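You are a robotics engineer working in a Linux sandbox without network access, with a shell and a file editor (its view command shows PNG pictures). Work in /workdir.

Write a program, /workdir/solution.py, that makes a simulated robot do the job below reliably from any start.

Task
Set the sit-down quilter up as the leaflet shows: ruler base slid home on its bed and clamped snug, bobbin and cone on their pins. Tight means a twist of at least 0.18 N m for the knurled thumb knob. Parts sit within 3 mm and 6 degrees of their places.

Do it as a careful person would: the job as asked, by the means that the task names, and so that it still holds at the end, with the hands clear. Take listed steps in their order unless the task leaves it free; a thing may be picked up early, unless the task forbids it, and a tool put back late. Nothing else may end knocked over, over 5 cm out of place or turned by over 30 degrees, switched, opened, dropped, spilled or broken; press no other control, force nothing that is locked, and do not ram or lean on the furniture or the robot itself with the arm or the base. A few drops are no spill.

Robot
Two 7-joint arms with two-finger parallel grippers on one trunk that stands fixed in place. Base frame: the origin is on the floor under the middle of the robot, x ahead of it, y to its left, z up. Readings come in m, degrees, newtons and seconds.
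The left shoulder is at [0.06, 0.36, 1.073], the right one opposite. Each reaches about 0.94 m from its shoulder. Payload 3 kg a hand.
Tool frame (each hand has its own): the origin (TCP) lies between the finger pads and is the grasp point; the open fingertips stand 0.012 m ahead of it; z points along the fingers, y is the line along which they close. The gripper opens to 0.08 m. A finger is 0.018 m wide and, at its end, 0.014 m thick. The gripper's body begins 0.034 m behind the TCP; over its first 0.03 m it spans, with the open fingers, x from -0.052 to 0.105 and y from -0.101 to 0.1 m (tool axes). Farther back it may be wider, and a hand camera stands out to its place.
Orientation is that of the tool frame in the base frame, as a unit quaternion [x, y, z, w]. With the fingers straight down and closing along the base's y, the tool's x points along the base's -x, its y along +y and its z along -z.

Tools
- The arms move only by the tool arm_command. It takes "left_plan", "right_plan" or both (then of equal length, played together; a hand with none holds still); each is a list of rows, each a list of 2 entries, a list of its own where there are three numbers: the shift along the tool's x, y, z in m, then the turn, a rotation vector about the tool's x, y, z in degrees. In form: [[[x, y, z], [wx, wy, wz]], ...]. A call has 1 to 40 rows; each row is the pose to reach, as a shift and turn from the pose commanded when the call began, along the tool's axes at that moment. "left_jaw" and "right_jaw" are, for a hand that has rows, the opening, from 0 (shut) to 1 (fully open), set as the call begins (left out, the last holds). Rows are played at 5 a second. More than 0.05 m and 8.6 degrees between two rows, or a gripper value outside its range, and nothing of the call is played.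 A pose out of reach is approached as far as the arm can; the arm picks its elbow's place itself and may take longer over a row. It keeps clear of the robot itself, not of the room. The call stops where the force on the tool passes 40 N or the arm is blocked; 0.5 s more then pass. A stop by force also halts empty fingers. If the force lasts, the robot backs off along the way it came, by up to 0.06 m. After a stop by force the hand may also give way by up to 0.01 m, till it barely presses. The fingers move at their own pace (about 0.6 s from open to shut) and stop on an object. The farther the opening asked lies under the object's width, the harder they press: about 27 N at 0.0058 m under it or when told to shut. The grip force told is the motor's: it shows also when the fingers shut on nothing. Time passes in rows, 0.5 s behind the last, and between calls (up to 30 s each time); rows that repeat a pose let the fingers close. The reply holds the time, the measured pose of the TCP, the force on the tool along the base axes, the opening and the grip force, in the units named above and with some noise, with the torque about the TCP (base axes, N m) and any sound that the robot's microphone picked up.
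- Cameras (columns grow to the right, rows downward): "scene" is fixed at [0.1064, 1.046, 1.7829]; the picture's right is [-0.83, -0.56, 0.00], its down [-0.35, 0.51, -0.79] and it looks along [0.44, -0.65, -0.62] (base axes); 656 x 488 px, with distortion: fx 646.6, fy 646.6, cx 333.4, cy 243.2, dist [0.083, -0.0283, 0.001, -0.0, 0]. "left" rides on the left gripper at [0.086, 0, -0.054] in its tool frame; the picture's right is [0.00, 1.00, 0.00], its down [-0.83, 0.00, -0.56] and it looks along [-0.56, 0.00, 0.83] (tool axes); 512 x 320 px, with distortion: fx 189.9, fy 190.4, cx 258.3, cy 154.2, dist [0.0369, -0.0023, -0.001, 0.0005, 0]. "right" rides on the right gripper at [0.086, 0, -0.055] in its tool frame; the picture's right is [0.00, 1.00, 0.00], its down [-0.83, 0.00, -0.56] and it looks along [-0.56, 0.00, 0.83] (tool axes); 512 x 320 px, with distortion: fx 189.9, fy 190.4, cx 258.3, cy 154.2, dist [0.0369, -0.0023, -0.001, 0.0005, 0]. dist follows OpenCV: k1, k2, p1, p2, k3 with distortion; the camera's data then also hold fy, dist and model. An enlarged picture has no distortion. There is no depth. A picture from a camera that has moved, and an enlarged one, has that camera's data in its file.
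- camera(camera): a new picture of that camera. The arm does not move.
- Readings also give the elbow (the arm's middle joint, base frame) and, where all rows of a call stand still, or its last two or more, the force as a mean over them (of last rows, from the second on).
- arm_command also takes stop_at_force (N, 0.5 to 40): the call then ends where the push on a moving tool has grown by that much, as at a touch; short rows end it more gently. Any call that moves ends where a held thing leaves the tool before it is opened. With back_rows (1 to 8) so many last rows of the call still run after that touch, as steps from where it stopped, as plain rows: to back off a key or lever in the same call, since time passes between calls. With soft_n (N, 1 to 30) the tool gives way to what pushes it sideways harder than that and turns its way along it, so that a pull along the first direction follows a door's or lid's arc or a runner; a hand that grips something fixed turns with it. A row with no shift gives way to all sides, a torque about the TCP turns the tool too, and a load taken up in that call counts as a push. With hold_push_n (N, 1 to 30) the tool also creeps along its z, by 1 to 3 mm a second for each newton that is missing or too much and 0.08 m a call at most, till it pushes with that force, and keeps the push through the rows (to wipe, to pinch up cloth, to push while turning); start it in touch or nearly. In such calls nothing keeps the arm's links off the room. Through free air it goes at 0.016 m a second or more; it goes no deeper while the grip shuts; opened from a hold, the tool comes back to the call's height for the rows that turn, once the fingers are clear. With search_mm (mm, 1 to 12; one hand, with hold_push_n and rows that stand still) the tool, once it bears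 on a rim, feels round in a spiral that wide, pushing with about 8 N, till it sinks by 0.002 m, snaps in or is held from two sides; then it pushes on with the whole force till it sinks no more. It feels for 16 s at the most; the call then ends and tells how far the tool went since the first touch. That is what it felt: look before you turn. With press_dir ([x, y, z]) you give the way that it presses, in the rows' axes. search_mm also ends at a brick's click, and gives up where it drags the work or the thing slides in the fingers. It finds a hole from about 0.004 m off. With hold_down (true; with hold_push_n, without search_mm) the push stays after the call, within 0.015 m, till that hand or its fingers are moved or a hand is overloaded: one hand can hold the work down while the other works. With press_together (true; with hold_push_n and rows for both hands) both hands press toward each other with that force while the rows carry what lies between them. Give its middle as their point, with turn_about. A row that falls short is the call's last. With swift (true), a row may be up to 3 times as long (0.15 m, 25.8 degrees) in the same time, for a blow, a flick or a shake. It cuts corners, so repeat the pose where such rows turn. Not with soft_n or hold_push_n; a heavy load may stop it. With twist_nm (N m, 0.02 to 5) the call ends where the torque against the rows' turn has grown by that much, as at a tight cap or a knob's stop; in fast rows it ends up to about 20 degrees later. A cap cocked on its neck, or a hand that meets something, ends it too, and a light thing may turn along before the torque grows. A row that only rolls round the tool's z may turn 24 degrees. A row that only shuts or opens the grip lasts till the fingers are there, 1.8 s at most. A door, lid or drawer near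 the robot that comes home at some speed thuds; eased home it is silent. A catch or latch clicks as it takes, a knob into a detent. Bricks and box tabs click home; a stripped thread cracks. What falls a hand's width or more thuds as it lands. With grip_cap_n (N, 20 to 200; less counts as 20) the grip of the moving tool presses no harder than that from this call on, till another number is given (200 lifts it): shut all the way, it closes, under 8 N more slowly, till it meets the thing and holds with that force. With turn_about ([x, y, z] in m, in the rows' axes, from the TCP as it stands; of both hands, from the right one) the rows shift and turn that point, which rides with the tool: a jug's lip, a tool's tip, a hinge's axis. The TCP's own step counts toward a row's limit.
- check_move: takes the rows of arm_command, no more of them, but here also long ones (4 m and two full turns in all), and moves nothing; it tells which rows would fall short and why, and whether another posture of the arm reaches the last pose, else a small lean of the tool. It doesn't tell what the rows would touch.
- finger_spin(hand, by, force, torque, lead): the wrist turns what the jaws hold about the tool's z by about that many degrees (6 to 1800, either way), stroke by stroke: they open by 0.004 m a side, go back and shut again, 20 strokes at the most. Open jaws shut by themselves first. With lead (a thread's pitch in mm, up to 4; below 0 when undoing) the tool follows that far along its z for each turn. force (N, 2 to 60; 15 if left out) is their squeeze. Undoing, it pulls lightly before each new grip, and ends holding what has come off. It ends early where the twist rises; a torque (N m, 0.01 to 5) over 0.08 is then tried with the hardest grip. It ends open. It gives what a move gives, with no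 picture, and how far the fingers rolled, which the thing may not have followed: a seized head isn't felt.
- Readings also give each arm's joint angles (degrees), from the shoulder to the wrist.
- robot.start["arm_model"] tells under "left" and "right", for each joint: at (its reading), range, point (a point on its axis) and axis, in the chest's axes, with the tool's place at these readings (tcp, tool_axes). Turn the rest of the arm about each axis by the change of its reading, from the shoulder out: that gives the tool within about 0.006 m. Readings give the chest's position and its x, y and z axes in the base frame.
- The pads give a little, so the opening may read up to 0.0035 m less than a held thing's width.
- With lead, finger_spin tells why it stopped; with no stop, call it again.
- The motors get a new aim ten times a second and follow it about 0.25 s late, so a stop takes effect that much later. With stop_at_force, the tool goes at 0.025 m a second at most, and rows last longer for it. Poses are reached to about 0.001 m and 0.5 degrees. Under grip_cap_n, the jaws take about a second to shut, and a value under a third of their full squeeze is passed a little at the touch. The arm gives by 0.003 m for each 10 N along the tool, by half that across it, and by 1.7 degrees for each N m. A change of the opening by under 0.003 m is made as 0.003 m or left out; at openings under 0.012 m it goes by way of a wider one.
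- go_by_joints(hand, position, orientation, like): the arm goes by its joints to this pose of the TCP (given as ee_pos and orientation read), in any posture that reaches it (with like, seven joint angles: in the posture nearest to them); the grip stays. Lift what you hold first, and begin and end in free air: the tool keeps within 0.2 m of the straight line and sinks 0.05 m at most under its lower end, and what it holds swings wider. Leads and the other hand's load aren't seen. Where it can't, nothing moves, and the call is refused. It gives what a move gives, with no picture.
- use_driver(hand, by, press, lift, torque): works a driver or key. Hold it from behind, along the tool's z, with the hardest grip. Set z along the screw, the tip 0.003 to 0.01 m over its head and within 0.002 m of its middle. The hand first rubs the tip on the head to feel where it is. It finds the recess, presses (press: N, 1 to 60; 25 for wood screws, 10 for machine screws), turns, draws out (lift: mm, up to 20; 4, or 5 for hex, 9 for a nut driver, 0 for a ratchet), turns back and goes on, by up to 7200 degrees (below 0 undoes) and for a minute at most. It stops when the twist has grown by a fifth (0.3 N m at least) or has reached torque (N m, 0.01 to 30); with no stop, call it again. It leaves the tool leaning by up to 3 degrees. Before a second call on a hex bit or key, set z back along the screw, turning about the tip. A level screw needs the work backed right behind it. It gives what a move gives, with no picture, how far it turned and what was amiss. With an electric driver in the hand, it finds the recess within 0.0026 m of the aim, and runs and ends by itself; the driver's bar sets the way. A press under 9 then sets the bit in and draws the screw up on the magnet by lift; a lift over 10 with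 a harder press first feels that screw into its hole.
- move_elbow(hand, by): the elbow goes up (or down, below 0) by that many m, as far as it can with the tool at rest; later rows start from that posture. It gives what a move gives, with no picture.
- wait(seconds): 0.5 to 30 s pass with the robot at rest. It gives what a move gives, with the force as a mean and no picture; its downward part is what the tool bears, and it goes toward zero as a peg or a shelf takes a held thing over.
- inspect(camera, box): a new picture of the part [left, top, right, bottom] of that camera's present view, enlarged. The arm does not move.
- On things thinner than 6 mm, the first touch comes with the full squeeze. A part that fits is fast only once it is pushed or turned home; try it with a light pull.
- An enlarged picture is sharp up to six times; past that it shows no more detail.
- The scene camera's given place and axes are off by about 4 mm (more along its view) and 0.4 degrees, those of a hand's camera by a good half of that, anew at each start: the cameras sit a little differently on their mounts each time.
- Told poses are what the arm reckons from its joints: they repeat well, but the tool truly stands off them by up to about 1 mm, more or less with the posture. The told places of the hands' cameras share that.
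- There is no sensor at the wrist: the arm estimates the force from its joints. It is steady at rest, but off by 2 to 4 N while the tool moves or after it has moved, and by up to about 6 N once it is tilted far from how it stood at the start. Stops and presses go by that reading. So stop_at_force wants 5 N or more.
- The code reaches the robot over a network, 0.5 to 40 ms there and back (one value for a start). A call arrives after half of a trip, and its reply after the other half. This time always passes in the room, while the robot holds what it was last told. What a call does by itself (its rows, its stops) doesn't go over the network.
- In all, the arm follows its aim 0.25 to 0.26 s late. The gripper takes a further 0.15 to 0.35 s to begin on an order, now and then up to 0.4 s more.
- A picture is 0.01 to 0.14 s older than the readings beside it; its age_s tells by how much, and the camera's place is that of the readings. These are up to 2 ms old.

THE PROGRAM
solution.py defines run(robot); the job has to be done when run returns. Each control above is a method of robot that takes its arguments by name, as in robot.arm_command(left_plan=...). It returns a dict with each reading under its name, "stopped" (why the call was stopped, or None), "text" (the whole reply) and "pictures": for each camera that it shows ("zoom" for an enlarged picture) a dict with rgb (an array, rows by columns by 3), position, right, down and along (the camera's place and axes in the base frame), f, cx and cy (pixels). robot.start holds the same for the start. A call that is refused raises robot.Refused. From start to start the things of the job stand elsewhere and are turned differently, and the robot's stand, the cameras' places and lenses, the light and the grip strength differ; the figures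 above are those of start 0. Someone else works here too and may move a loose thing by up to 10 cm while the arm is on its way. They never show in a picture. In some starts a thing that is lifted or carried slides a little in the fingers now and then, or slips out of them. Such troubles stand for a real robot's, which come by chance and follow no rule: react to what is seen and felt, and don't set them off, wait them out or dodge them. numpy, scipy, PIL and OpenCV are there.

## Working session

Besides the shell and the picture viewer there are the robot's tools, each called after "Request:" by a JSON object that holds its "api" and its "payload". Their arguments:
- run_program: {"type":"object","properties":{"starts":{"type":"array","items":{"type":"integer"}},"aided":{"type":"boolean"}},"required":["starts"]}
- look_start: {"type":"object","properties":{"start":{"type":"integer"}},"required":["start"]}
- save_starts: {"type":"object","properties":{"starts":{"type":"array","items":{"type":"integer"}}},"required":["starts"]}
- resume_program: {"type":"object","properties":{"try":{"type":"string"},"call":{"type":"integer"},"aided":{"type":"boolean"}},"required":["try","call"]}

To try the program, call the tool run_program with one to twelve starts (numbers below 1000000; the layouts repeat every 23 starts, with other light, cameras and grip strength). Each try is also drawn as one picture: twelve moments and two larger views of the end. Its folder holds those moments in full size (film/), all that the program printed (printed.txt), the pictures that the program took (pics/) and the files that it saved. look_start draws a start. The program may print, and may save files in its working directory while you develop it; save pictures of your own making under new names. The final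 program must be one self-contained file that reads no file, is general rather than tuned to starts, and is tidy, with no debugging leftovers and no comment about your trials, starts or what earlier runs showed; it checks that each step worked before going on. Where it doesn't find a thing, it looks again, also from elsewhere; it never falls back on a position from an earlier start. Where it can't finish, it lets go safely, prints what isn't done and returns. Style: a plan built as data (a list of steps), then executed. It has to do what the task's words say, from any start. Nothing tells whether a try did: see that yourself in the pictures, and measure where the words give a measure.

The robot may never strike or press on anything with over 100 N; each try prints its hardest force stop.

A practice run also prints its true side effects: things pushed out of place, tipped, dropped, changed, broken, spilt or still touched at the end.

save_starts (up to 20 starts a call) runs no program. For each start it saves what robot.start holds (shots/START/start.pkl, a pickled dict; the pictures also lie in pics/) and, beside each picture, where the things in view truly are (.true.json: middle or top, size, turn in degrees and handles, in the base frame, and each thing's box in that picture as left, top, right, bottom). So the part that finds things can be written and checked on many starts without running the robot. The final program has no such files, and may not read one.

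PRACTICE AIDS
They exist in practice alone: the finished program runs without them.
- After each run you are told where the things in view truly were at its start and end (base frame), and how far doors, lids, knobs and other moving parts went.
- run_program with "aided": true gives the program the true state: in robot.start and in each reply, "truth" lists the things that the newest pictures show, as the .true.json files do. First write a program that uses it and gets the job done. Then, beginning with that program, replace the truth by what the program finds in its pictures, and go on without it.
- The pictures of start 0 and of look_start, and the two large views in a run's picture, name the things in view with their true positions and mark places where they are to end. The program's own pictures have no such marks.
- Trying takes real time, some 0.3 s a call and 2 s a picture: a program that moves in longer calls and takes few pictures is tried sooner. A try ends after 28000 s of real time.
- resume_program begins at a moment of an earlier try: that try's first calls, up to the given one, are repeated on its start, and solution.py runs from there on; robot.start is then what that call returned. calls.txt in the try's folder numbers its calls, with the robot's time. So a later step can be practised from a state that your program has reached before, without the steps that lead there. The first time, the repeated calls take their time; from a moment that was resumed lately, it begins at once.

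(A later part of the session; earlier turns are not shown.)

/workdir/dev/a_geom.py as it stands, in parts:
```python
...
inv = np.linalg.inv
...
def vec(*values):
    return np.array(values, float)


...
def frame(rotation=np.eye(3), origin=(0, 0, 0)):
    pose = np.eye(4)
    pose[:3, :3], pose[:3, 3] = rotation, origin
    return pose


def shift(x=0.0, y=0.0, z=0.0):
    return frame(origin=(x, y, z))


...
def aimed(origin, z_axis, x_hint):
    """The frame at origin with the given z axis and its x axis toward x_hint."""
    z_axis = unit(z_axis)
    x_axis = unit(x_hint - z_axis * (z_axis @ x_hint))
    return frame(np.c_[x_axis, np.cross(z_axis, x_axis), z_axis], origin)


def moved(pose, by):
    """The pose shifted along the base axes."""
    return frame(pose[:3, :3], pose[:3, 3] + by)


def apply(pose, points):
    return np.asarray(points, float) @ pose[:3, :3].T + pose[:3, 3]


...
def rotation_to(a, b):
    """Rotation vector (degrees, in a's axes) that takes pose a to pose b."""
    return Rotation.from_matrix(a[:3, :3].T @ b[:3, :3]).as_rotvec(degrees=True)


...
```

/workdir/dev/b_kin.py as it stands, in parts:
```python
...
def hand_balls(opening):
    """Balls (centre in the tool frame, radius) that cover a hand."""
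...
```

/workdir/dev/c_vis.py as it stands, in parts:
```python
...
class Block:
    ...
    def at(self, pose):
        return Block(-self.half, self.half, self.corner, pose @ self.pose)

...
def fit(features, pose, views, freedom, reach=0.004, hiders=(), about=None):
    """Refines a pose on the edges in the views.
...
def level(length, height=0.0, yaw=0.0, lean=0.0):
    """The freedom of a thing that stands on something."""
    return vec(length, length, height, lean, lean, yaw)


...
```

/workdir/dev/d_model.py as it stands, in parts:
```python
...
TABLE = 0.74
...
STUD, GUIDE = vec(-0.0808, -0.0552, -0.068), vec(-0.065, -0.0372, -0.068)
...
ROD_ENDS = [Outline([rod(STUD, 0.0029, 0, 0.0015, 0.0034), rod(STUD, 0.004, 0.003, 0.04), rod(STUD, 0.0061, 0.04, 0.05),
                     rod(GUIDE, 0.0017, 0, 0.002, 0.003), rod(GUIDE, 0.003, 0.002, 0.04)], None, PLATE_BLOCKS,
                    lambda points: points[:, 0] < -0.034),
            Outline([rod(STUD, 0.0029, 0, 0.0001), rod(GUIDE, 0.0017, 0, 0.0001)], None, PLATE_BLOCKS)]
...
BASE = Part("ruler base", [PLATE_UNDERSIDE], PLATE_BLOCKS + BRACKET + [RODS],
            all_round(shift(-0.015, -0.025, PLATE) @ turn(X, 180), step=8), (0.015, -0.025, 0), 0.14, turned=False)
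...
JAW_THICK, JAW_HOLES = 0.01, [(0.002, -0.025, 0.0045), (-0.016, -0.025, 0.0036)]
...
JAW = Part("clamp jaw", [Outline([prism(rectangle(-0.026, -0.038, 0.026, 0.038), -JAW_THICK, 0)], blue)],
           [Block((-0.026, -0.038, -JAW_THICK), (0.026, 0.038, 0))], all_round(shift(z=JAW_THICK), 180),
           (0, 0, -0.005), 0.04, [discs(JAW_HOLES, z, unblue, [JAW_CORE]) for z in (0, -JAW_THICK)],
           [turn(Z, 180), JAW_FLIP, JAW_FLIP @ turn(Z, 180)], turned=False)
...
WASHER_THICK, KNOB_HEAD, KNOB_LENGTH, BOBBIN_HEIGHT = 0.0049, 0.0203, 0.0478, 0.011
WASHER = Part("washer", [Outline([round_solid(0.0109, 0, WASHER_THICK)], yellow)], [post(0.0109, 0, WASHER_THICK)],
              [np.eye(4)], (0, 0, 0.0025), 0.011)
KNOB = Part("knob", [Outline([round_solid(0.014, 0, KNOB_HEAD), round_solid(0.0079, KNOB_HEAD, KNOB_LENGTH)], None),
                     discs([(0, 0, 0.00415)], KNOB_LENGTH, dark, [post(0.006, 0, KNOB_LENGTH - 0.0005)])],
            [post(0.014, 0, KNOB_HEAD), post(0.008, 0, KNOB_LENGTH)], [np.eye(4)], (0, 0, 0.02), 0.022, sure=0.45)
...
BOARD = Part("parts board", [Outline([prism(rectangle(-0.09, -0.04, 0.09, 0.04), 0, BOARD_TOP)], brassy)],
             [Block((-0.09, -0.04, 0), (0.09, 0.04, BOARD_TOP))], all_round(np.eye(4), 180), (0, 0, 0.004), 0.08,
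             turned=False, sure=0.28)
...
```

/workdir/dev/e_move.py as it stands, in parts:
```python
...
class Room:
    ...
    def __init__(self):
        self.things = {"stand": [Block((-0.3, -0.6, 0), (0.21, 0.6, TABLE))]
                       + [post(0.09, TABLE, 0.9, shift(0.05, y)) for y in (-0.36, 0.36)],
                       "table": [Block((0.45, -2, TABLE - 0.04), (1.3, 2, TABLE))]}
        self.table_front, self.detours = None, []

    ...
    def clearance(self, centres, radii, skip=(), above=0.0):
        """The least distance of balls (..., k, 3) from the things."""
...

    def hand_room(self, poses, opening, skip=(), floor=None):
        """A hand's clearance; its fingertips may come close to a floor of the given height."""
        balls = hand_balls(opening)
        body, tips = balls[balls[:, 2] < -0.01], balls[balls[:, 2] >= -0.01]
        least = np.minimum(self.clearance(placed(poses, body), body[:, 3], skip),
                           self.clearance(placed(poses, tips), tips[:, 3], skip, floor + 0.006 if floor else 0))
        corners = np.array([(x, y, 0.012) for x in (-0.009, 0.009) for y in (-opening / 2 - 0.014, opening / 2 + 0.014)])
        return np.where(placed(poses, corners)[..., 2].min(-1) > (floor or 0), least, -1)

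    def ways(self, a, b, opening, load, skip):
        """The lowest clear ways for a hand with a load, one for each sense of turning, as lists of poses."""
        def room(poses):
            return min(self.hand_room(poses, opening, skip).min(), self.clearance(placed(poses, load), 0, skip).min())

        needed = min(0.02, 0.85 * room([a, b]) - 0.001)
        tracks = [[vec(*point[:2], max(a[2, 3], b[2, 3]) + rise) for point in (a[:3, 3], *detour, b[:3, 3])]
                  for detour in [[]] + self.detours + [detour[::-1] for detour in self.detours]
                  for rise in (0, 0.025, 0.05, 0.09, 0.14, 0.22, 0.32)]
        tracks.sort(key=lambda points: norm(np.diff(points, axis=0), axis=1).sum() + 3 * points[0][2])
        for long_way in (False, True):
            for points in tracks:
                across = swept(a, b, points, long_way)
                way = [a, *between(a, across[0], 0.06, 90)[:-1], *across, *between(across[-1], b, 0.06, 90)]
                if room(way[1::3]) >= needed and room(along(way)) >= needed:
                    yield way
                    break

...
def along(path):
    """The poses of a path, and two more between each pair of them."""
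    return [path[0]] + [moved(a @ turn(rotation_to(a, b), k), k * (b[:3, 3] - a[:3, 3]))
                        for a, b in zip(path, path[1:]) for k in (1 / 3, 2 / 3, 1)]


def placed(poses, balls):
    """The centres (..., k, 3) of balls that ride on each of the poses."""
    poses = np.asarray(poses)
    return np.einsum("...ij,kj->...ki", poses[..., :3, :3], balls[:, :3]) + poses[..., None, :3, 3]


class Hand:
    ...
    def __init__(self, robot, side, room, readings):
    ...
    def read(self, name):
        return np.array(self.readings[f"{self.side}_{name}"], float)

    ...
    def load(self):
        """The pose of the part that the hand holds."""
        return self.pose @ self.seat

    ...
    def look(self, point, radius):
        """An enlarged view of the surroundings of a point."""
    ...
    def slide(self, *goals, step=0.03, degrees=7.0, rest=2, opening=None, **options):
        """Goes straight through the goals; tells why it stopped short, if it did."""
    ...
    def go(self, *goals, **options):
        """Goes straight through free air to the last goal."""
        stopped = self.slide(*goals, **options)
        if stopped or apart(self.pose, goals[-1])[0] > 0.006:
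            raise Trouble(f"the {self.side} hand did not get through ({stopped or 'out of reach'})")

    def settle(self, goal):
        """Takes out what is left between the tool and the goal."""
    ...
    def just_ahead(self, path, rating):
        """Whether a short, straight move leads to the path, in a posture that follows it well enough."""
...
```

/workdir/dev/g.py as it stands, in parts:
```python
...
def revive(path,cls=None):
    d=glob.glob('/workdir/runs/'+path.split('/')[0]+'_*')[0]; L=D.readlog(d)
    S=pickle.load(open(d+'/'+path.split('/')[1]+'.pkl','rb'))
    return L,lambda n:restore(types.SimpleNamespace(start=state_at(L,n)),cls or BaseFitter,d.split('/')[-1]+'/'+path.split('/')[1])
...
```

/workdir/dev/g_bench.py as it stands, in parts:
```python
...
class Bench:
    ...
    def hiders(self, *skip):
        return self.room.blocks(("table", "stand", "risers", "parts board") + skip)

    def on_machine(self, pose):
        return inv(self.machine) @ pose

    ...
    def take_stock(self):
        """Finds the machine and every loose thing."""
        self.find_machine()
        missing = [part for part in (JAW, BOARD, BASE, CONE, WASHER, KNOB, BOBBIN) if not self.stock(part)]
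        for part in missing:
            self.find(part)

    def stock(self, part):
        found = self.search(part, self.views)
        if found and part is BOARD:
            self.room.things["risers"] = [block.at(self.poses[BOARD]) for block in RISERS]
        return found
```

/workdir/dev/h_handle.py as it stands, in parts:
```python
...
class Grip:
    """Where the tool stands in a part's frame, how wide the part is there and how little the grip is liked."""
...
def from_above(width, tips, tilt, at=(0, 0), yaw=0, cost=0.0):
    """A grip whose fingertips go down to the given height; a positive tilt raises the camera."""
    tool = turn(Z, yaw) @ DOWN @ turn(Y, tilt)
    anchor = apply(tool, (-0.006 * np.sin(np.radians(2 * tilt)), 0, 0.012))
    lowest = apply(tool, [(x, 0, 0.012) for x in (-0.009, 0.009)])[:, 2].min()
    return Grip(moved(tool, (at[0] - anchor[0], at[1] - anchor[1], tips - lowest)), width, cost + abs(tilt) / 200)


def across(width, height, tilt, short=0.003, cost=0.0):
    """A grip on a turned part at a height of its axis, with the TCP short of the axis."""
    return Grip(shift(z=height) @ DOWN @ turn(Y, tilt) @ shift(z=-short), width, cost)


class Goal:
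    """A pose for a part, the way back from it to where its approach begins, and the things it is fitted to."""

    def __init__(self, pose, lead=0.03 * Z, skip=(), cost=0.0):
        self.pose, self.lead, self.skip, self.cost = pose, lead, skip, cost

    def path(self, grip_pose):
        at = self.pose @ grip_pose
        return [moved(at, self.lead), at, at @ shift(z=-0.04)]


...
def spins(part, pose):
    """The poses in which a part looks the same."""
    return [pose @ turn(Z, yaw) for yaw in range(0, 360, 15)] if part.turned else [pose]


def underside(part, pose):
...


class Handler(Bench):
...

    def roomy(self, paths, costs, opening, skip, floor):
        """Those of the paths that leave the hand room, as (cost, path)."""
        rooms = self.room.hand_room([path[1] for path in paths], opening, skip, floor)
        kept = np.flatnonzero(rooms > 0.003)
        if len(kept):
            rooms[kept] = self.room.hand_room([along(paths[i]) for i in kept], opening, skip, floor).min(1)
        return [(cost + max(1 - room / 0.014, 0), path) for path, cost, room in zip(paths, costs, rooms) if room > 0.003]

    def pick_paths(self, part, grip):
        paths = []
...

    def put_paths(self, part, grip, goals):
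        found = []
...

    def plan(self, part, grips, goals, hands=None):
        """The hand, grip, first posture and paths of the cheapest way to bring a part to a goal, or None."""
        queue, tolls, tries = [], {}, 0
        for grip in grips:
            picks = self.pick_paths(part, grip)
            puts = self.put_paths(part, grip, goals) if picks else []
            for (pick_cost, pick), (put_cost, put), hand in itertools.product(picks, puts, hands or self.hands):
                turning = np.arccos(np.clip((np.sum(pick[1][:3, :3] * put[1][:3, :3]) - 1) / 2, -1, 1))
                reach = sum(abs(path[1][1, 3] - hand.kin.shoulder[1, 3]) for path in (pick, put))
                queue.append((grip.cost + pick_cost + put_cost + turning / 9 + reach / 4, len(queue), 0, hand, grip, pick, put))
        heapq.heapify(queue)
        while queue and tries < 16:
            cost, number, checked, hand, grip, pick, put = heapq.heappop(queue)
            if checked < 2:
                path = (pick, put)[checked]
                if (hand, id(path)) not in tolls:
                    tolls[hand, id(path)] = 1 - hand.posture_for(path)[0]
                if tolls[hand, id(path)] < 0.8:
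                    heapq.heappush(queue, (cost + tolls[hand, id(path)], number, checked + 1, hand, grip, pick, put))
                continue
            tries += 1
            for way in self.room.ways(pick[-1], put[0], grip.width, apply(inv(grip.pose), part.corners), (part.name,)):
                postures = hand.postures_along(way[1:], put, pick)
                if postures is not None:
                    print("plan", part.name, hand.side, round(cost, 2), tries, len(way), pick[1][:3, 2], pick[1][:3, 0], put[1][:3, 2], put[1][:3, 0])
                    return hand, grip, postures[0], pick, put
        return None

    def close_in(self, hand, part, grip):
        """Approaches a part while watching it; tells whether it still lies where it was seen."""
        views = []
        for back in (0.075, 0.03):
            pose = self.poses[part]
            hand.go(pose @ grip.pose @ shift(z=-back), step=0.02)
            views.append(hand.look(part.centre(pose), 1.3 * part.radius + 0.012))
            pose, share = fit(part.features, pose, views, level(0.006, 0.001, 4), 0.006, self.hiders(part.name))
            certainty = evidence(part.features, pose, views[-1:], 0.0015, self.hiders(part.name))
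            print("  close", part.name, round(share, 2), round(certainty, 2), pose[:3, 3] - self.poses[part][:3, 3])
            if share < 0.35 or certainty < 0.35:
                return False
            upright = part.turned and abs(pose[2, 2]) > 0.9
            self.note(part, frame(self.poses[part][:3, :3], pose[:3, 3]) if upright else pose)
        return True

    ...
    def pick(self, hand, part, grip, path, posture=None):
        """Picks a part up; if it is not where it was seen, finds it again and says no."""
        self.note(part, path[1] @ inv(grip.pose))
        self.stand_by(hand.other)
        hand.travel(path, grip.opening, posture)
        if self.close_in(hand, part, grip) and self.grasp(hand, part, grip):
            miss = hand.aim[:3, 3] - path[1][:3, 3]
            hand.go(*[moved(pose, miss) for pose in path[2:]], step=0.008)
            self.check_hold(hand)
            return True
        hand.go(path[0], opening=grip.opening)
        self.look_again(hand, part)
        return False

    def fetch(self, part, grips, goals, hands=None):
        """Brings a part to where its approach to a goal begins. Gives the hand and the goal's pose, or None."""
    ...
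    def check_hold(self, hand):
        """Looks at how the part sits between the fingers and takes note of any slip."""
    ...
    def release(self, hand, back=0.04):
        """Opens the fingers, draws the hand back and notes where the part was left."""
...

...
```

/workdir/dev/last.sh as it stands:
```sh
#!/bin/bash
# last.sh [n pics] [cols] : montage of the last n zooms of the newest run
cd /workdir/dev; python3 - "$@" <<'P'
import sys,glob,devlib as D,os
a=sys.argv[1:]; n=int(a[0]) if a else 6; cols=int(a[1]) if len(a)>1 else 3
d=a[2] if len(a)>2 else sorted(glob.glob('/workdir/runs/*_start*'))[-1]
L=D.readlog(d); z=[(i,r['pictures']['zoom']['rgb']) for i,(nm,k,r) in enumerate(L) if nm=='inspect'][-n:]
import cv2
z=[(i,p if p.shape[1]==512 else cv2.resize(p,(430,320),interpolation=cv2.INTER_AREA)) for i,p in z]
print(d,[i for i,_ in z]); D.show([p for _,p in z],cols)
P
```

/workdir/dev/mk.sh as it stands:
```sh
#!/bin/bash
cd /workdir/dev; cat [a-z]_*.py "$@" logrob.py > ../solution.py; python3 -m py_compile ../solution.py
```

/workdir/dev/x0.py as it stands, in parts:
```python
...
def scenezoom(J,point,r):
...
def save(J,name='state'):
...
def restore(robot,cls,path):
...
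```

```bash
cd /workdir/dev; cat $(ls -d ../runs/*_start* | tail -1)/trace.txt | cut -c1-200; ./last.sh 7 4
```

```text
plan knob left 0.44 1 11 [ 0.9076  0.2435 -0.342 ] [0.3303 0.0886 0.9397] [-0.342   0.0003 -0.9397] [ 0.9397 -0.0007 -0.342 ]
[1] go_ r0 t162 [0.6462,0.1361,0.8793] F[2.8,1.1,-0.7] M[-0.35,0.33,0.08] g0.0801/0.0 q[32,58,30,79,-104,82,-53]  
[2] go_ r0 t164 [0.6975,-0.1589,1.0439] F[1.8,-0.1,-1.3] M[-0.34,0.1,-0.1] g0.0801/0.0 q[20,26,15,98,-73,81,-40]  
[3] go_ r0 t166 [0.571,-0.4252,1.1484] F[0.3,0.0,-1.4] M[-0.29,0.03,-0.07] g0.0801/0.1 q[2,-5,4,118,-42,80,-28]  
[4] go_ r0 t168 [0.3902,-0.5192,1.1695] F[0.4,1.0,-0.2] M[-0.16,0.07,0.13] g0.0801/0.1 q[-4,-37,-17,138,-10,78,-16]  
[5] go_ r0 t169 [0.4508,-0.5198,1.1393] F[0.0,-0.1,-0.7] M[-0.07,-0.1,-0.02] g0.0801/0.1 q[-1,-26,-18,134,-8,71,-15]  
[6] arm r3 t171 [0.4498,-0.5201,1.1405] F[0.95,0.36,-0.58] M[-0.09,0.02,-0.09] g0.0801/0.1 q[-1,-26,-18,133,-8,72,-15]  
[7] go_ l0 t173 [0.4836,0.5287,1.0394] F[-1.4,0.9,-1.2] M[0.02,0.14,0.24] g0.04/0.0 q[-21,-6,12,132,-35,73,-27]  
[8] go_ l0 t174 [0.5589,0.4842,0.9545] F[0.0,-0.1,-2.0] M[0.27,0.14,0.22] g0.04/0.0 q[-19,13,23,130,-70,75,-31]  
[9] go_ l0 t176 [0.6311,0.3435,0.8633] F[-0.3,-0.7,-0.7] M[0.04,-0.03,0.19] g0.04/0.1 q[-20,33,38,128,-106,78,-35]  
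[10] go_ l0 t177 [0.6358,0.1281,0.8114] F[0.4,-1.6,-2.1] M[-0.06,-0.31,0.12] g0.04/0.1 q[-19,52,49,125,-142,80,-39]  
[11] arm l3 t178 [0.6358,0.1282,0.8114] F[0.32,-1.58,-2.1] M[-0.08,-0.29,0.1] g0.0361/0.0 q[-19,52,49,125,-142,80,-39] {'left_jaw': 0.45} 
[12] arm l3 t180 [0.6358,0.1282,0.8114] F[0.34,-1.53,-2.09] M[-0.06,-0.3,0.11] g0.0361/0.1 q[-19,52,49,125,-142,80,-39]  
  close knob 0.84 0.88 [-0.0017  0.0016  0.0004]
[14] arm l5 t181 [0.6746,0.1407,0.7964] F[1.15,-1.16,-2.25] M[-0.17,-0.33,0.17] g0.0361/0.1 q[-18,55,46,119,-144,75,-41]  
  close knob 0.79 0.86 [ 0.     -0.0001  0.    ]
[16] arm l6 t183 [0.7022,0.148,0.7862] F[-0.1,-1.1,-2.16] M[-0.05,-0.45,0.16] g0.0361/0.0 q[-17,58,44,113,-146,73,-42] {'stop_at_force': 12} 
[17] arm l6 t185 [0.7021,0.148,0.7862] F[-0.16,-1.13,-2.45] M[-0.06,-0.45,0.15] g0.0145/27.2 q[-17,58,44,113,-146,73,-42] {'left_jaw': 0.0} 
[18] arm l8 t188 [0.6802,0.1415,0.8096] F[2.08,-0.55,-2.04] M[-0.07,-0.32,-0.05] g0.0145/27.1 q[-19,54,47,119,-144,74,-42]  
  hold knob 0.47 [-0.0178 -0.0946 -0.0172] [ 0.  0. -0.] 0.65 [ 0.5934 -0.1116  0.8975] [ 0.   3.6 -0. ]
[20] go_ l0 t189 [0.6791,0.1426,0.8599] F[0.6,-1.1,-2.0] M[-0.21,-0.46,0.14] g0.0145/26.6 q[-23,48,52,122,-140,72,-44]  
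[21] go_ l0 t190 [0.6883,0.1804,0.8593] F[0.5,-0.8,-1.8] M[-0.13,-0.41,-0.01] g0.0145/27.2 q[-31,45,53,120,-132,55,-54]  
[22] go_ l0 t191 [0.6961,0.2177,0.8598] F[0.7,-0.4,-1.6] M[-0.18,-0.08,0.13] g0.0145/27.0 q[-39,47,56,117,-119,43,-71]  
[23] go_ l0 t192 [0.7045,0.2563,0.8597] F[-0.1,-1.0,-1.1] M[-0.11,-0.2,0.09] g0.0145/26.9 q[-42,46,54,114,-97,34,-95]  
[24] go_ l0 t194 [0.7127,0.2942,0.8597] F[0.0,0.4,-1.6] M[-0.05,0.12,0.06] g0.0145/26.8 q[-47,50,57,110,-75,40,-120]  
[25] go_ l0 t195 [0.7213,0.3321,0.8595] F[-0.2,-1.6,-1.0] M[0.23,-0.03,0.26] g0.0145/27.2 q[-49,56,61,102,-62,55,-138]  
[26] go_ l0 t196 [0.7292,0.3705,0.8591] F[0.7,-0.9,-0.6] M[0.09,0.13,0.15] g0.0145/27.7 q[-46,62,62,88,-54,73,-151]  
[27] go_ l0 t197 [0.738,0.4078,0.8597] F[0.3,0.2,-0.9] M[0.07,-0.01,0.28] g0.0145/26.7 q[-37,66,56,69,-47,90,-163]  
[28] go_ l0 t198 [0.7378,0.408,0.8232] F[1.0,0.1,-0.3] M[0.0,0.24,0.14] g0.0145/27.2 q[-35,68,54,68,-48,87,-163]  
[29] go_ l0 t199 [0.7381,0.4083,0.7861] F[1.2,1.1,-2.0] M[-0.07,0.22,0.19] g0.0145/27.6 q[-34,71,52,67,-49,84,-163]  
[30] arm l3 t200 [0.7381,0.4083,0.7859] F[1.4,0.96,-1.57] M[-0.06,0.22,0.16] g0.0145/26.8 q[-34,71,52,67,-49,84,-163]  
  hold knob 0.64 [0.0173 0.0864 0.0302] [ 0. -0.  0.] 0.76 [0.2451 0.1214 0.3749] [0.  0.9 0.1]
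[32] arm l4 t201 [0.7379,0.4085,0.764] F[-0.35,1.31,-1.45] M[0.06,-0.06,0.27] g0.0145/27.0 q[-30,76,50,59,-48,89,-166]  
[33] arm l7 t203 [0.7383,0.4092,0.7561] F[0.49,1.28,1.99] M[0.04,0.04,0.28] g0.0145/27.0 q[-30,76,49,58,-48,88,-166] {'stop_at_force': 8} 
[34] arm l6 t205 [0.7376,0.4085,0.7552] F[0.42,1.25,0.52] M[0.05,0.13,0.27] g0.0264/0.1 q[-30,76,49,58,-48,88,-166] {'left_jaw': 0.331} 
[35] arm l6 t207 [0.7541,0.4081,0.7921] F[-1.53,0.74,-0.3] M[0.08,0.01,0.14] g0.0264/0.0 q[-26,76,49,51,-46,93,-168]  
lying 0.622057 [-0.1316  0.2024  0.0141] [ 1.     -0.0013  0.0023]
[37] wai l0 t217 [0.754,0.4082,0.792] F[-1.63,0.36,-0.4] M[0.08,-0.01,0.15] g0.0264/0.1 q[-26,76,49,51,-46,93,-168] {'seconds': 10} 
lying 0.6598267 [-0.1314  0.2024  0.0141] [ 1.     -0.0008  0.0023]
[39] wai l0 t228 [0.754,0.4082,0.792] F[-1.54,0.31,-0.36] M[0.09,0.01,0.14] g0.0264/0.1 q[-26,76,49,51,-46,93,-168] {'seconds': 10} 
lying 0.62154883 [-0.1315  0.2023  0.0141] [ 1.     -0.0015  0.0023]
[41] wai l0 t238 [0.754,0.4082,0.792] F[-1.53,0.21,-0.36] M[0.09,0.02,0.13] g0.0264/0.1 q[-26,76,49,51,-46,93,-168] {'seconds': 10} 
SAVED state at call 41
/workdir/runs/020_start0 [13, 15, 19, 31, 36, 38, 40]
```

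View /workdir/pics/a.png

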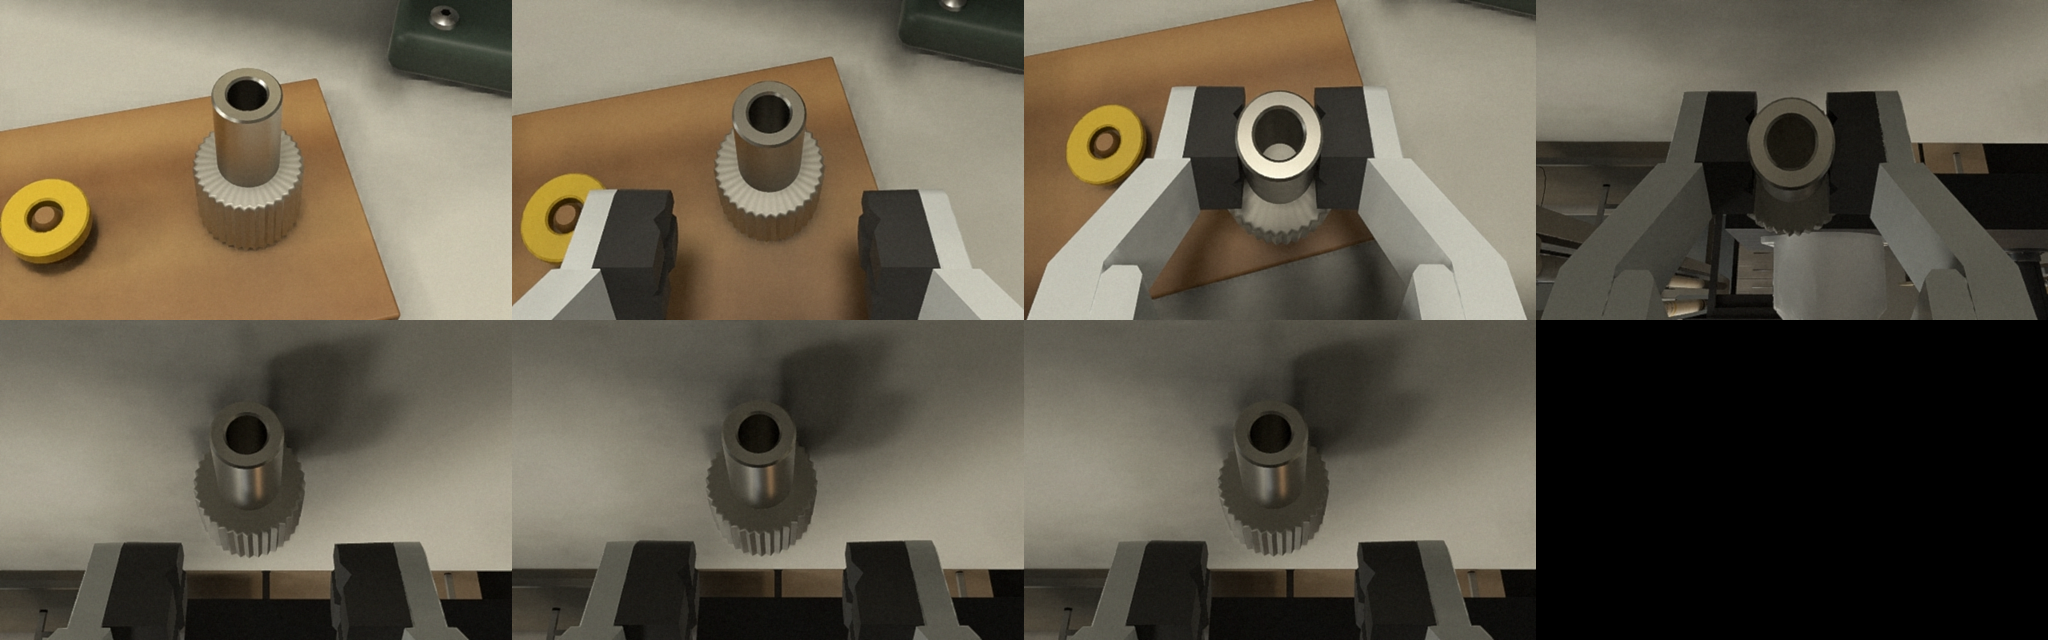

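```bash
cd /workdir/dev; cat > j_clamp.py <<'E'


# ---------------------------------------------------------------- the clamp

# Where the clamp's parts belong, in the ruler base's frame.
JAW_FACE = -0.0505
PLACES = {JAW: aimed((JAW_FACE, STUD[1] + 0.002, STUD[2] + 0.025), -X, -Y),
          WASHER: aimed((JAW_FACE, *STUD[1:]), -X, Z),
          KNOB: aimed((JAW_FACE - WASHER_THICK - KNOB_LENGTH, *STUD[1:]), X, -Z)}
FITTING_GRIPS = {
    JAW: [from_above(0.052, 0.002 - JAW_THICK, tilt, (0, y), -90, 10 * abs(y + 0.01) + tilt / 150)
          for tilt in (-10, -20, -28) for y in (-0.01, 0, -0.02)],
    WASHER: [from_above(0.0218, 0.0008, tilt, cost=tilt / 150) for tilt in (-10, -20, -28)],
    KNOB: [Grip(shift(-rise) @ across(0.028, 0.01, tilt, 0).pose, 0.028, cost)
           for tilt, rise, cost in ((133, 0.004, 0), (125, 0.004, 0.1))]}


class ClampFitter(BaseFitter):
    """Puts jaw, washer and knob on the ruler base's stud."""

    def sight_rods(self, hand):
        """Measures the rods from both sides of where the hand stands."""
        base, start, views = self.poses[BASE], hand.aim, []
        for side in (-1, 1):
            for aside in (0.055, 0.04):
                station = moved(start, base[:3, :3] @ vec(-0.01, side * aside, 0.015))
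                if hand.just_ahead([station], 0.15):
                    hand.go(station, step=0.02)
                    views.append(hand.look(apply(base, STUD + (0.016, 0.008, 0)), 0.028))
                    views[-1].hiders += [block.at(hand.load) for block in hand.part.blocks]
                    hand.go(start, step=0.02)
                    break
        seen, share = fit(ROD_ENDS, base, views, level(0.003, 0.001, 0.3), 0.003, self.hiders(BASE.name), base @ shift(*STUD))
        print("  rods", len(views), round(share, 2), (apply(inv(base) @ seen, STUD) - STUD) * 1000, rotation_to(base, seen))
        return seen
E
cat > e15.py <<'E'
def run(robot):
    J=restore(robot,ClampFitter,'020_start0/state'); L,R=J.left,J.right
    B=J.poses[BASE]
    h,pose=J.fetch(JAW,FITTING_GRIPS[JAW],[Goal(B@PLACES[JAW],-0.058*B[:3,0],(BASE.name,'machine'))])
    save(J,'held')
    B=J.sight_rods(h); J.check_hold(h)
    T=lambda x: B@shift(x)@PLACES[JAW]@inv(h.seat)
    h.go(T(-0.044),step=0.01); h.settle(T(-0.044))
    for x in (-0.034,-0.026,-0.016,-0.004,0.002):
        st=h.slide(T(x),step=0.0015,stop_at_force=7); print(x,st,apply(inv(B@PLACES[JAW]),h.load[:3,3])*1000)
        if st: break
    h.look(h.load[:3,3],0.06)
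    if st and x<0: return
    J.release(h); h.look(J.poses[JAW][:3,3],0.06); scenezoom(J,J.poses[JAW][:3,3],0.1)
    save(J)
E
./mk.sh x0.py e15.py; tail -1 ../runs/020_start0/calls.txt
```

```text
168 238.4 s wait
```

Request:
{"api": "resume_program", "payload": {"try": "runs/020_start0", "call": 168}}

```text
start 0: the program ran to its end; ended at 238 s after 0 calls; force stops 0; side effects: none; picture: runs/021_start0/film.png
truly, at the start (base frame, m): slotted ruler base middle [0.759, 0.491, 0.783], turned 82.0 degrees; clamp jaw middle [0.649, 0.255, 0.761], turned -62.0 degrees; thrust washer middle [0.68, 0.195, 0.758], turned -62.0 degrees; brass bobbin middle [0.618, 0.018, 0.745], turned -83.0 degrees; quilting thread cone middle [0.682, -0.239, 0.79], turned 164.0 degrees; knurled thumb knob middle [0.704, 0.149, 0.772], turned -62.0 degrees
truly, at the end (base frame, m): slotted ruler base middle [0.843, 0.149, 0.842], turned -90.0 degrees; clamp jaw middle [0.649, 0.255, 0.761], turned -62.0 degrees; thrust washer middle [0.68, 0.195, 0.758], turned -62.0 degrees; brass bobbin middle [0.618, 0.018, 0.745], turned -83.0 degrees; quilting thread cone middle [0.682, -0.239, 0.79], turned 164.0 degrees; knurled thumb knob middle [0.724, 0.411, 0.754], turned -90.0 degrees; small ribbed board middle [0.675, 0.206, 0.75], turned -62.0 degrees; leaflet middle [1.07, 0.375, 0.873], turned -82.0 degrees; black plug middle [0.658, -0.542, 0.747], turned 90.0 degrees; black plug middle [0.658, -0.458, 0.747], turned 90.0 degrees
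cpu 0 TypeError: cannot unpack non-iterable NoneType object
```

```bash
cd /workdir/dev; cat $(ls -d ../runs/*_start* | tail -1)/trace.txt | grep -v go_ | cut -c1-200; ./last.sh 9 3
```

```text
Traceback (most recent call last):
  File "solution.py", line 1631, in run
    try: _run(_Log(robot))
         ~~~~^^^^^^^^^^^^^
  File "solution.py", line 1589, in run
    h,pose=J.fetch(JAW,FITTING_GRIPS[JAW],[Goal(B@PLACES[JAW],-0.058*B[:3,0],(BASE.name,'machine'))])
    ^^^^^^
TypeError: cannot unpack non-iterable NoneType object
/workdir/runs/021_start0 []Traceback (most recent call last):
  File "<stdin>", line 7, in <module>
  File "/workdir/dev/devlib.py", line 11, in grid
    h=max(i.shape[0] for i in ims); w=max(i.shape[1] for i in ims)
ValueError: max() iterable argument is empty
```

```bash
cd /workdir/dev; cat > t34.py <<'E'
exec(open('g.py').read())
L,mk=revive('020/state',ClampFitter); J=mk(41); B=J.poses[BASE]
print({p.name:np.round(J.on_machine(P)[:3,3],4) for p,P in J.poses.items()}, J.on_machine(J.poses[JAW])[:3,:3])
def why(J,path,opening,skip):
    out={}
    for name in J.room.things:
        if name not in skip:
            r=J.room.hand_room(along(path),opening,[n for n in J.room.things if n!=name]).min()
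            if r<0.02: out[name]=round(float(r),4)
    return out
goal=Goal(B@PLACES[JAW],-0.058*B[:3,0],(BASE.name,'machine'))
for g in FITTING_GRIPS[JAW]:
    at=J.poses[JAW]@g.pose
    print(len(J.pick_paths(JAW,g)),len(J.put_paths(JAW,g,[goal])),why(J,[at@shift(z=-.075),at],g.opening,(JAW.name,)),why(J,goal.path(g.pose),0.064,(JAW.name,)))
E
python3 t34.py
```

```text
{'clamp jaw': array([-0.1752,  0.0443,  0.01  ]), 'parts board': array([-0.1526, -0.0084, -0.    ]), 'ruler base': array([ 0.    , -0.0346,  0.14  ]), 'cone': array([-0.1479, -0.4484, -0.    ]), 'washer': array([-0.1489, -0.0149,  0.016 ]), 'knob': array([-0.1296,  0.2008,  0.0141]), 'bobbin': array([-0.2119, -0.191 ,  0.    ])} [[ 0.4808  0.8768 -0.    ]
 [-0.8768  0.4808 -0.    ]
 [-0.      0.      1.    ]]
0 1 {'table': 0.0029, 'parts board': -0.0051, 'risers': -0.0131, 'washer': 0.0025, 'ruler base': 0.0191} {'machine': 0.0034, 'ruler base': 0.0113}
0 1 {'table': 0.0029, 'parts board': -0.0051, 'risers': -0.0131, 'washer': 0.0035, 'ruler base': 0.0192} {'machine': 0.0034, 'ruler base': 0.0169}
0 1 {'table': 0.0029, 'parts board': -0.0051, 'risers': -0.0131, 'washer': 0.0049, 'ruler base': 0.0179} {'machine': 0.0074, 'risers': 0.0172, 'ruler base': 0.0072}
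0 1 {'table': 0.0036, 'parts board': -0.0043, 'risers': -0.0123, 'washer': 0.0026, 'ruler base': 0.0055} {'machine': 0.0042, 'ruler base': 0.0126}
0 1 {'table': 0.0036, 'parts board': -0.0043, 'risers': -0.0123, 'washer': 0.0047, 'ruler base': -0.0029} {'machine': 0.0041, 'ruler base': 0.0167}
0 1 {'table': 0.0036, 'parts board': -0.0043, 'risers': -0.0123, 'washer': 0.004, 'ruler base': 0.0142} {'machine': 0.0084, 'ruler base': 0.0097}
0 1 {'table': 0.004, 'parts board': -0.004, 'risers': -0.012, 'washer': 0.0025, 'ruler base': -0.0118} {'machine': 0.0045, 'ruler base': 0.0126}
0 1 {'table': 0.004, 'machine': 0.0142, 'parts board': -0.004, 'risers': -0.012, 'washer': 0.0051, 'ruler base': -0.0206} {'machine': 0.0045, 'ruler base': 0.0127}
0 1 {'table': 0.004, 'parts board': -0.004, 'risers': -0.012, 'washer': 0.003, 'ruler base': -0.0044} {'machine': 0.0087, 'ruler base': 0.0122}
```

```bash
cd /workdir/dev; python3 - <<'E'
p='e_move.py'; s=open(p).read()
a=s.index('    def hand_room('); b=s.index('    def ways(')
s=s[:a]+'''    def hand_room(self, poses, opening, skip=(), floor=0.0, near=()):
        """A hand's clearance; its fingers may come close to a floor of the given height and to the things named near."""
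        balls = hand_balls(opening)
        body, fingers = balls[balls[:, 2] < -0.03], balls[balls[:, 2] >= -0.03]
        least = np.minimum(self.clearance(placed(poses, body), body[:, 3], skip),
                           self.clearance(placed(poses, fingers), fingers[:, 3], skip + near, floor + 0.001))
        corners = np.array([(x, y, 0.012) for x in (-0.009, 0.009) for y in (-opening / 2 - 0.014, opening / 2 + 0.014)])
        return np.where(placed(poses, corners)[..., 2].min(-1) > floor, least, -1)

'''+s[b:]
open(p,'w').write(s)
p='h_handle.py'; s=open(p).read()
s=s.replace('''    def __init__(self, pose, lead=0.03 * Z, skip=(), cost=0.0):
        self.pose, self.lead, self.skip, self.cost = pose, lead, skip, cost''','''    def __init__(self, pose, lead=0.03 * Z, near=(), cost=0.0):
        self.pose, self.lead, self.near, self.cost = pose, lead, near, cost''')
a=s.index('    def roomy('); b=s.index('    def plan(')
s=s[:a]+'''    def roomy(self, paths, cost, *surroundings):
        """Those of the paths that leave the hand room, as (cost, path)."""
        rooms = self.room.hand_room([path[1] for path in paths], *surroundings)
        kept = np.flatnonzero(rooms > 0.003)
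        if len(kept):
            rooms[kept] = self.room.hand_room([along(paths[i]) for i in kept], *surroundings).min(1)
        return [(cost + max(1 - room / 0.014, 0), path) for path, room in zip(paths, rooms) if room > 0.003]

    def pick_paths(self, part, grip):
        """Ways in and out, along the fingers or from straight above."""
        found = []
        for upright in (0, 1):
            paths = []
            for pose in spins(part, self.poses[part]):
                at = pose @ grip.pose
                back = Z if upright else -at[:3, 2]
                paths.append([moved(at, 0.07 * back), at, moved(at, 0.015 * Z), moved(at, 0.015 * Z + 0.025 * back)])
            found += self.roomy(paths, 0.15 * upright, grip.opening, (part.name,), underside(part, self.poses[part]), ("risers",))
        return found

    def put_paths(self, part, grip, goals):
        found = []
        for goal in goals:
            paths = [Goal(pose, goal.lead).path(grip.pose) for pose in spins(part, goal.pose)]
            floor = underside(part, goal.pose) if goal.lead[2] > 0.01 else TABLE
            found += self.roomy(paths, goal.cost, grip.width + 0.012, (part.name,), floor, goal.near)
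        return found

'''+s[b:]
s=s.replace('''    def close_in(self, hand, part, grip):''','''    def close_in(self, hand, part, grip, lead):''')
s=s.replace('''        for back in (0.075, 0.03):
            pose = self.poses[part]
            hand.go(pose @ grip.pose @ shift(z=-back), step=0.02)
''','''        for share_of_way in (1, 0.45):
            pose = self.poses[part]
            if views:
                hand.go(moved(pose @ grip.pose, share_of_way * lead), step=0.02)
''')
s=s.replace("self.close_in(hand, part, grip) and","self.close_in(hand, part, grip, path[0][:3, 3] - path[1][:3, 3]) and")
open(p,'w').write(s)
p='g_bench.py'; s=open(p).read()
s=s.replace('''        missing = [part for part in (JAW, BOARD, BASE,''','''        self.stock(JAW)
        missing = [part for part in (BOARD, JAW, BASE,''')
open(p,'w').write(s)
E
sed -i 's/^    B=J.poses\[BASE\]$/    B=J.poses[BASE]; J.note(JAW,J.machine@on_plane(-0.182,0.046,0.026)@frame(J.on_machine(J.poses[JAW])[:3,:3]))/' e15.py; ./mk.sh x0.py e15.py
```

```text
(no output)
```

Request:
{"api": "resume_program", "payload": {"try": "runs/020_start0", "call": 168}}

```text
start 0: the program ran to its end; ended at 290 s after 44 calls; force stops 0; side effects: none; picture: runs/022_start0/film.png
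truly, at the start (base frame, m): slotted ruler base middle [0.759, 0.491, 0.783], turned 82.0 degrees; clamp jaw middle [0.649, 0.255, 0.761], turned -62.0 degrees; thrust washer middle [0.68, 0.195, 0.758], turned -62.0 degrees; brass bobbin middle [0.618, 0.018, 0.745], turned -83.0 degrees; quilting thread cone middle [0.682, -0.239, 0.79], turned 164.0 degrees; knurled thumb knob middle [0.704, 0.149, 0.772], turned -62.0 degrees
truly, at the end (base frame, m): slotted ruler base middle [0.843, 0.149, 0.842], turned -90.0 degrees; clamp jaw middle [0.784, 0.12, 0.836], turned -90.0 degrees; thrust washer middle [0.68, 0.195, 0.758], turned -62.0 degrees; brass bobbin middle [0.618, 0.018, 0.745], turned -83.0 degrees; quilting thread cone middle [0.682, -0.239, 0.79], turned 164.0 degrees; knurled thumb knob middle [0.724, 0.411, 0.754], turned -90.0 degrees; small ribbed board middle [0.675, 0.206, 0.75], turned -62.0 degrees; leaflet middle [1.07, 0.375, 0.873], turned -82.0 degrees; black plug middle [0.658, -0.542, 0.747], turned 90.0 degrees; black plug middle [0.658, -0.458, 0.747], turned 90.0 degrees
cpu 2 SAVED state at call 44
```

```bash
cd /workdir/dev; cat $(ls -d ../runs/*_start* | tail -1)/trace.txt | grep -v go_ | cut -c1-200; ./last.sh 9 3
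```

```text
plan clamp jaw left 0.4 1 11 [-0.3    -0.1642 -0.9397] [ 0.8243  0.4512 -0.342 ] [ 0.9397 -0.0007 -0.342 ] [ 0.342  -0.0003  0.9397]
[5] arm l3 t245 [0.6608,0.2616,0.8379] F[0.39,0.94,-0.69] M[0.01,0.08,0.27] g0.0697/0.0 q[-43,61,62,97,-41,72,-120] {'left_jaw': 0.875} 
  close clamp jaw 1.0 1.0 [ 0.0005  0.0001 -0.0005]
[7] arm l4 t247 [0.6494,0.2553,0.8009] F[0.13,0.34,-0.65] M[0.0,0.05,0.24] g0.0697/0.1 q[-43,64,60,98,-44,68,-120]  
  close clamp jaw 0.94 0.99 [-0.0001 -0.0001 -0.    ]
[9] arm l6 t249 [0.6405,0.2502,0.7721] F[0.97,0.99,-0.09] M[-0.07,0.14,0.24] g0.0697/0.1 q[-42,66,58,100,-46,65,-119] {'stop_at_force': 12} 
[10] arm l3 t250 [0.6398,0.2498,0.772] F[-0.03,1.44,0.3] M[-0.11,0.0,0.25] g0.0697/0.1 q[-42,66,58,100,-46,65,-119]  
[11] arm l6 t252 [0.6398,0.2499,0.7716] F[0.63,1.24,-0.19] M[-0.06,0.11,0.23] g0.0515/26.9 q[-42,66,58,100,-46,65,-119] {'left_jaw': 0.0} 
[12] arm l8 t254 [0.6474,0.2538,0.8104] F[0.04,0.42,-1.46] M[-0.05,0.19,0.03] g0.0515/26.7 q[-43,62,60,99,-43,68,-119]  
  hold clamp jaw 0.96 [-0.0906 -0.0082 -0.0574] [ 0. -0.  0.] 0.98 [-0.2951 -0.0368 -0.0779] [ 0.1 -0.4 -0. ]
[24] arm l3 t266 [0.7148,0.1204,0.8275] F[0.32,-1.55,-2.6] M[-0.2,-0.27,0.16] g0.0515/27.3 q[2,42,23,111,-150,50,-29]  
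  hold clamp jaw 0.34 [-0.0095 -0.0124 -0.0244] [ 0. -0.  0.] 0.94 [ 0.7402 -0.0107  0.5633] [ 0.2 -1.9 -0.2]
SAVED held at call 25
[26] arm l5 t268 [0.7049,0.0654,0.8421] F[0.99,-0.63,-2.73] M[-0.18,-0.19,0.01] g0.0515/27.4 q[6,42,24,109,-143,51,-34]  
[28] arm l5 t269 [0.7151,0.12,0.8275] F[0.25,-0.96,-2.46] M[-0.16,-0.33,0.12] g0.0515/27.0 q[3,42,22,111,-149,49,-29]  
[29] arm l5 t271 [0.7053,0.176,0.8424] F[0.82,-1.8,-2.77] M[-0.13,-0.53,0.22] g0.0515/26.9 q[-1,36,20,117,-155,47,-24]  
[31] arm l5 t272 [0.715,0.1202,0.8274] F[0.84,-0.76,-2.39] M[-0.08,-0.35,0.08] g0.0515/27.5 q[2,42,22,111,-149,49,-29]  
  rods 2 0.78 [ 0.2166  0.0542 -0.1052] [-0.      0.      0.1064]
  hold clamp jaw 0.95 [0.0813 0.0049 0.0331] [ 0. -0. -0.] 0.93 [ 0.2321  0.0292 -0.0701] [ 0.1  0.  -0. ]
[33] arm l4 t274 [0.7296,0.1204,0.8267] F[0.24,-0.89,-2.61] M[-0.23,-0.34,0.09] g0.0515/27.0 q[2,44,22,108,-151,50,-28]  
[34] arm l3 t275 [0.7295,0.1204,0.8267] F[0.25,-0.9,-2.66] M[-0.24,-0.33,0.09] g0.0515/27.1 q[2,44,22,108,-151,50,-28]  
[35] arm l9 t278 [0.7386,0.1212,0.8258] F[0.05,-1.36,-2.36] M[-0.18,-0.48,0.12] g0.0515/27.4 q[2,45,21,106,-152,49,-29] {'stop_at_force': 7} 
-0.034 None [-0.627  -0.4682 34.531 ]
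[36] arm l8 t280 [0.7467,0.1204,0.8258] F[0.28,-2.1,-2.01] M[-0.21,-0.48,0.1] g0.0515/27.6 q[3,46,21,105,-152,48,-30] {'stop_at_force': 7} 
-0.026 None [ 0.1817 -0.4682 26.4319]
[37] arm l9 t282 [0.7565,0.1208,0.826] F[0.18,-0.94,-3.4] M[-0.21,-0.42,0.09] g0.0515/27.6 q[3,47,21,102,-152,47,-30] {'stop_at_force': 7} 
-0.016 None [-0.2077 -0.2682 16.6315]
[38] arm l10 t284 [0.769,0.1206,0.8259] F[-0.49,-1.72,-2.57] M[-0.37,-0.37,0.22] g0.0515/27.0 q[3,48,21,100,-151,46,-31] {'stop_at_force': 7} 
-0.004 None [ 0.0057 -0.3682  4.1317]
[39] arm l6 t286 [0.773,0.1203,0.8257] F[-5.46,-1.61,-1.62] M[-0.24,-0.42,0.33] g0.0515/26.8 q[3,49,20,98,-151,45,-31] {'stop_at_force': 7} 
0.002 None [ 0.2965 -0.5606  0.1444]
[41] arm l6 t288 [0.7728,0.1205,0.8254] F[0.04,-2.51,-1.16] M[-0.23,-0.3,0.22] g0.0636/0.0 q[3,49,20,98,-151,45,-31] {'left_jaw': 0.794} 
[42] arm l6 t290 [0.7368,0.1208,0.8389] F[0.0,-1.46,-1.35] M[-0.17,-0.44,0.1] g0.0636/0.1 q[3,43,21,108,-151,48,-29]  
SAVED state at call 44
/workdir/runs/022_start0 [8, 13, 25, 27, 30, 32, 40, 43, 44]
```

View /workdir/pics/a.png

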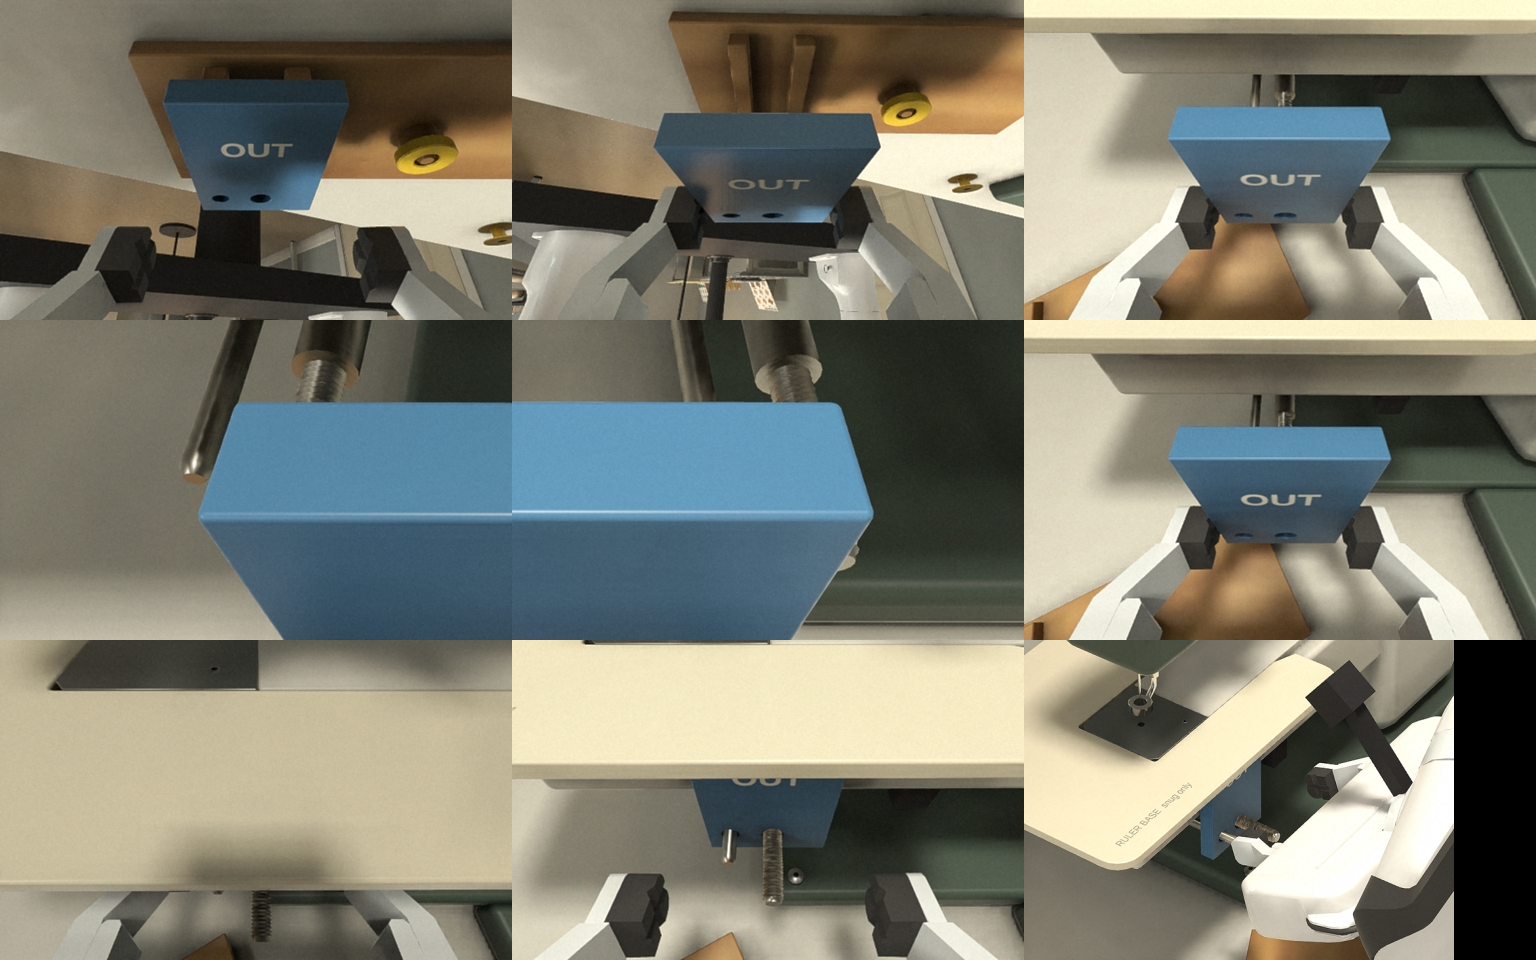

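```bash
cd /workdir/dev
cat > e16.py <<'E'
def run(robot):
    J=restore(robot,ClampFitter,'022_start0/state'); L,R=J.left,J.right
    B=J.poses[BASE]
    h,pose=J.fetch(WASHER,FITTING_GRIPS[WASHER],[Goal(B@shift(-0.02)@PLACES[WASHER],-0.035*B[:3,0],(BASE.name,))])
    save(J,'held')
    B=J.sight_rods(h); J.check_hold(h)
    spin=inv(J.poses[BASE]@PLACES[WASHER])@pose; spin[:3,3]=0
    T=lambda x: B@shift(x)@PLACES[WASHER]@spin@inv(h.seat)
    h.go(T(-0.035),step=0.01); h.settle(T(-0.035)); h.look(h.load[:3,3],0.025)
    for x in (-0.026,-0.0165):
        st=h.slide(T(x),step=0.001,stop_at_force=7); print(x,st,apply(inv(B@PLACES[WASHER]),h.load[:3,3])*1000)
        if st: break
    h.look(h.load[:3,3],0.03)
    if st and x<-0.02: return
    J.release(h,0.03); h.look(J.poses[WASHER][:3,3],0.03); scenezoom(J,J.poses[JAW][:3,3],0.1)
    save(J)
E
./mk.sh x0.py e16.py; tail -1 ../runs/022_start0/calls.txt
```

```text
212 290.1 s inspect
```

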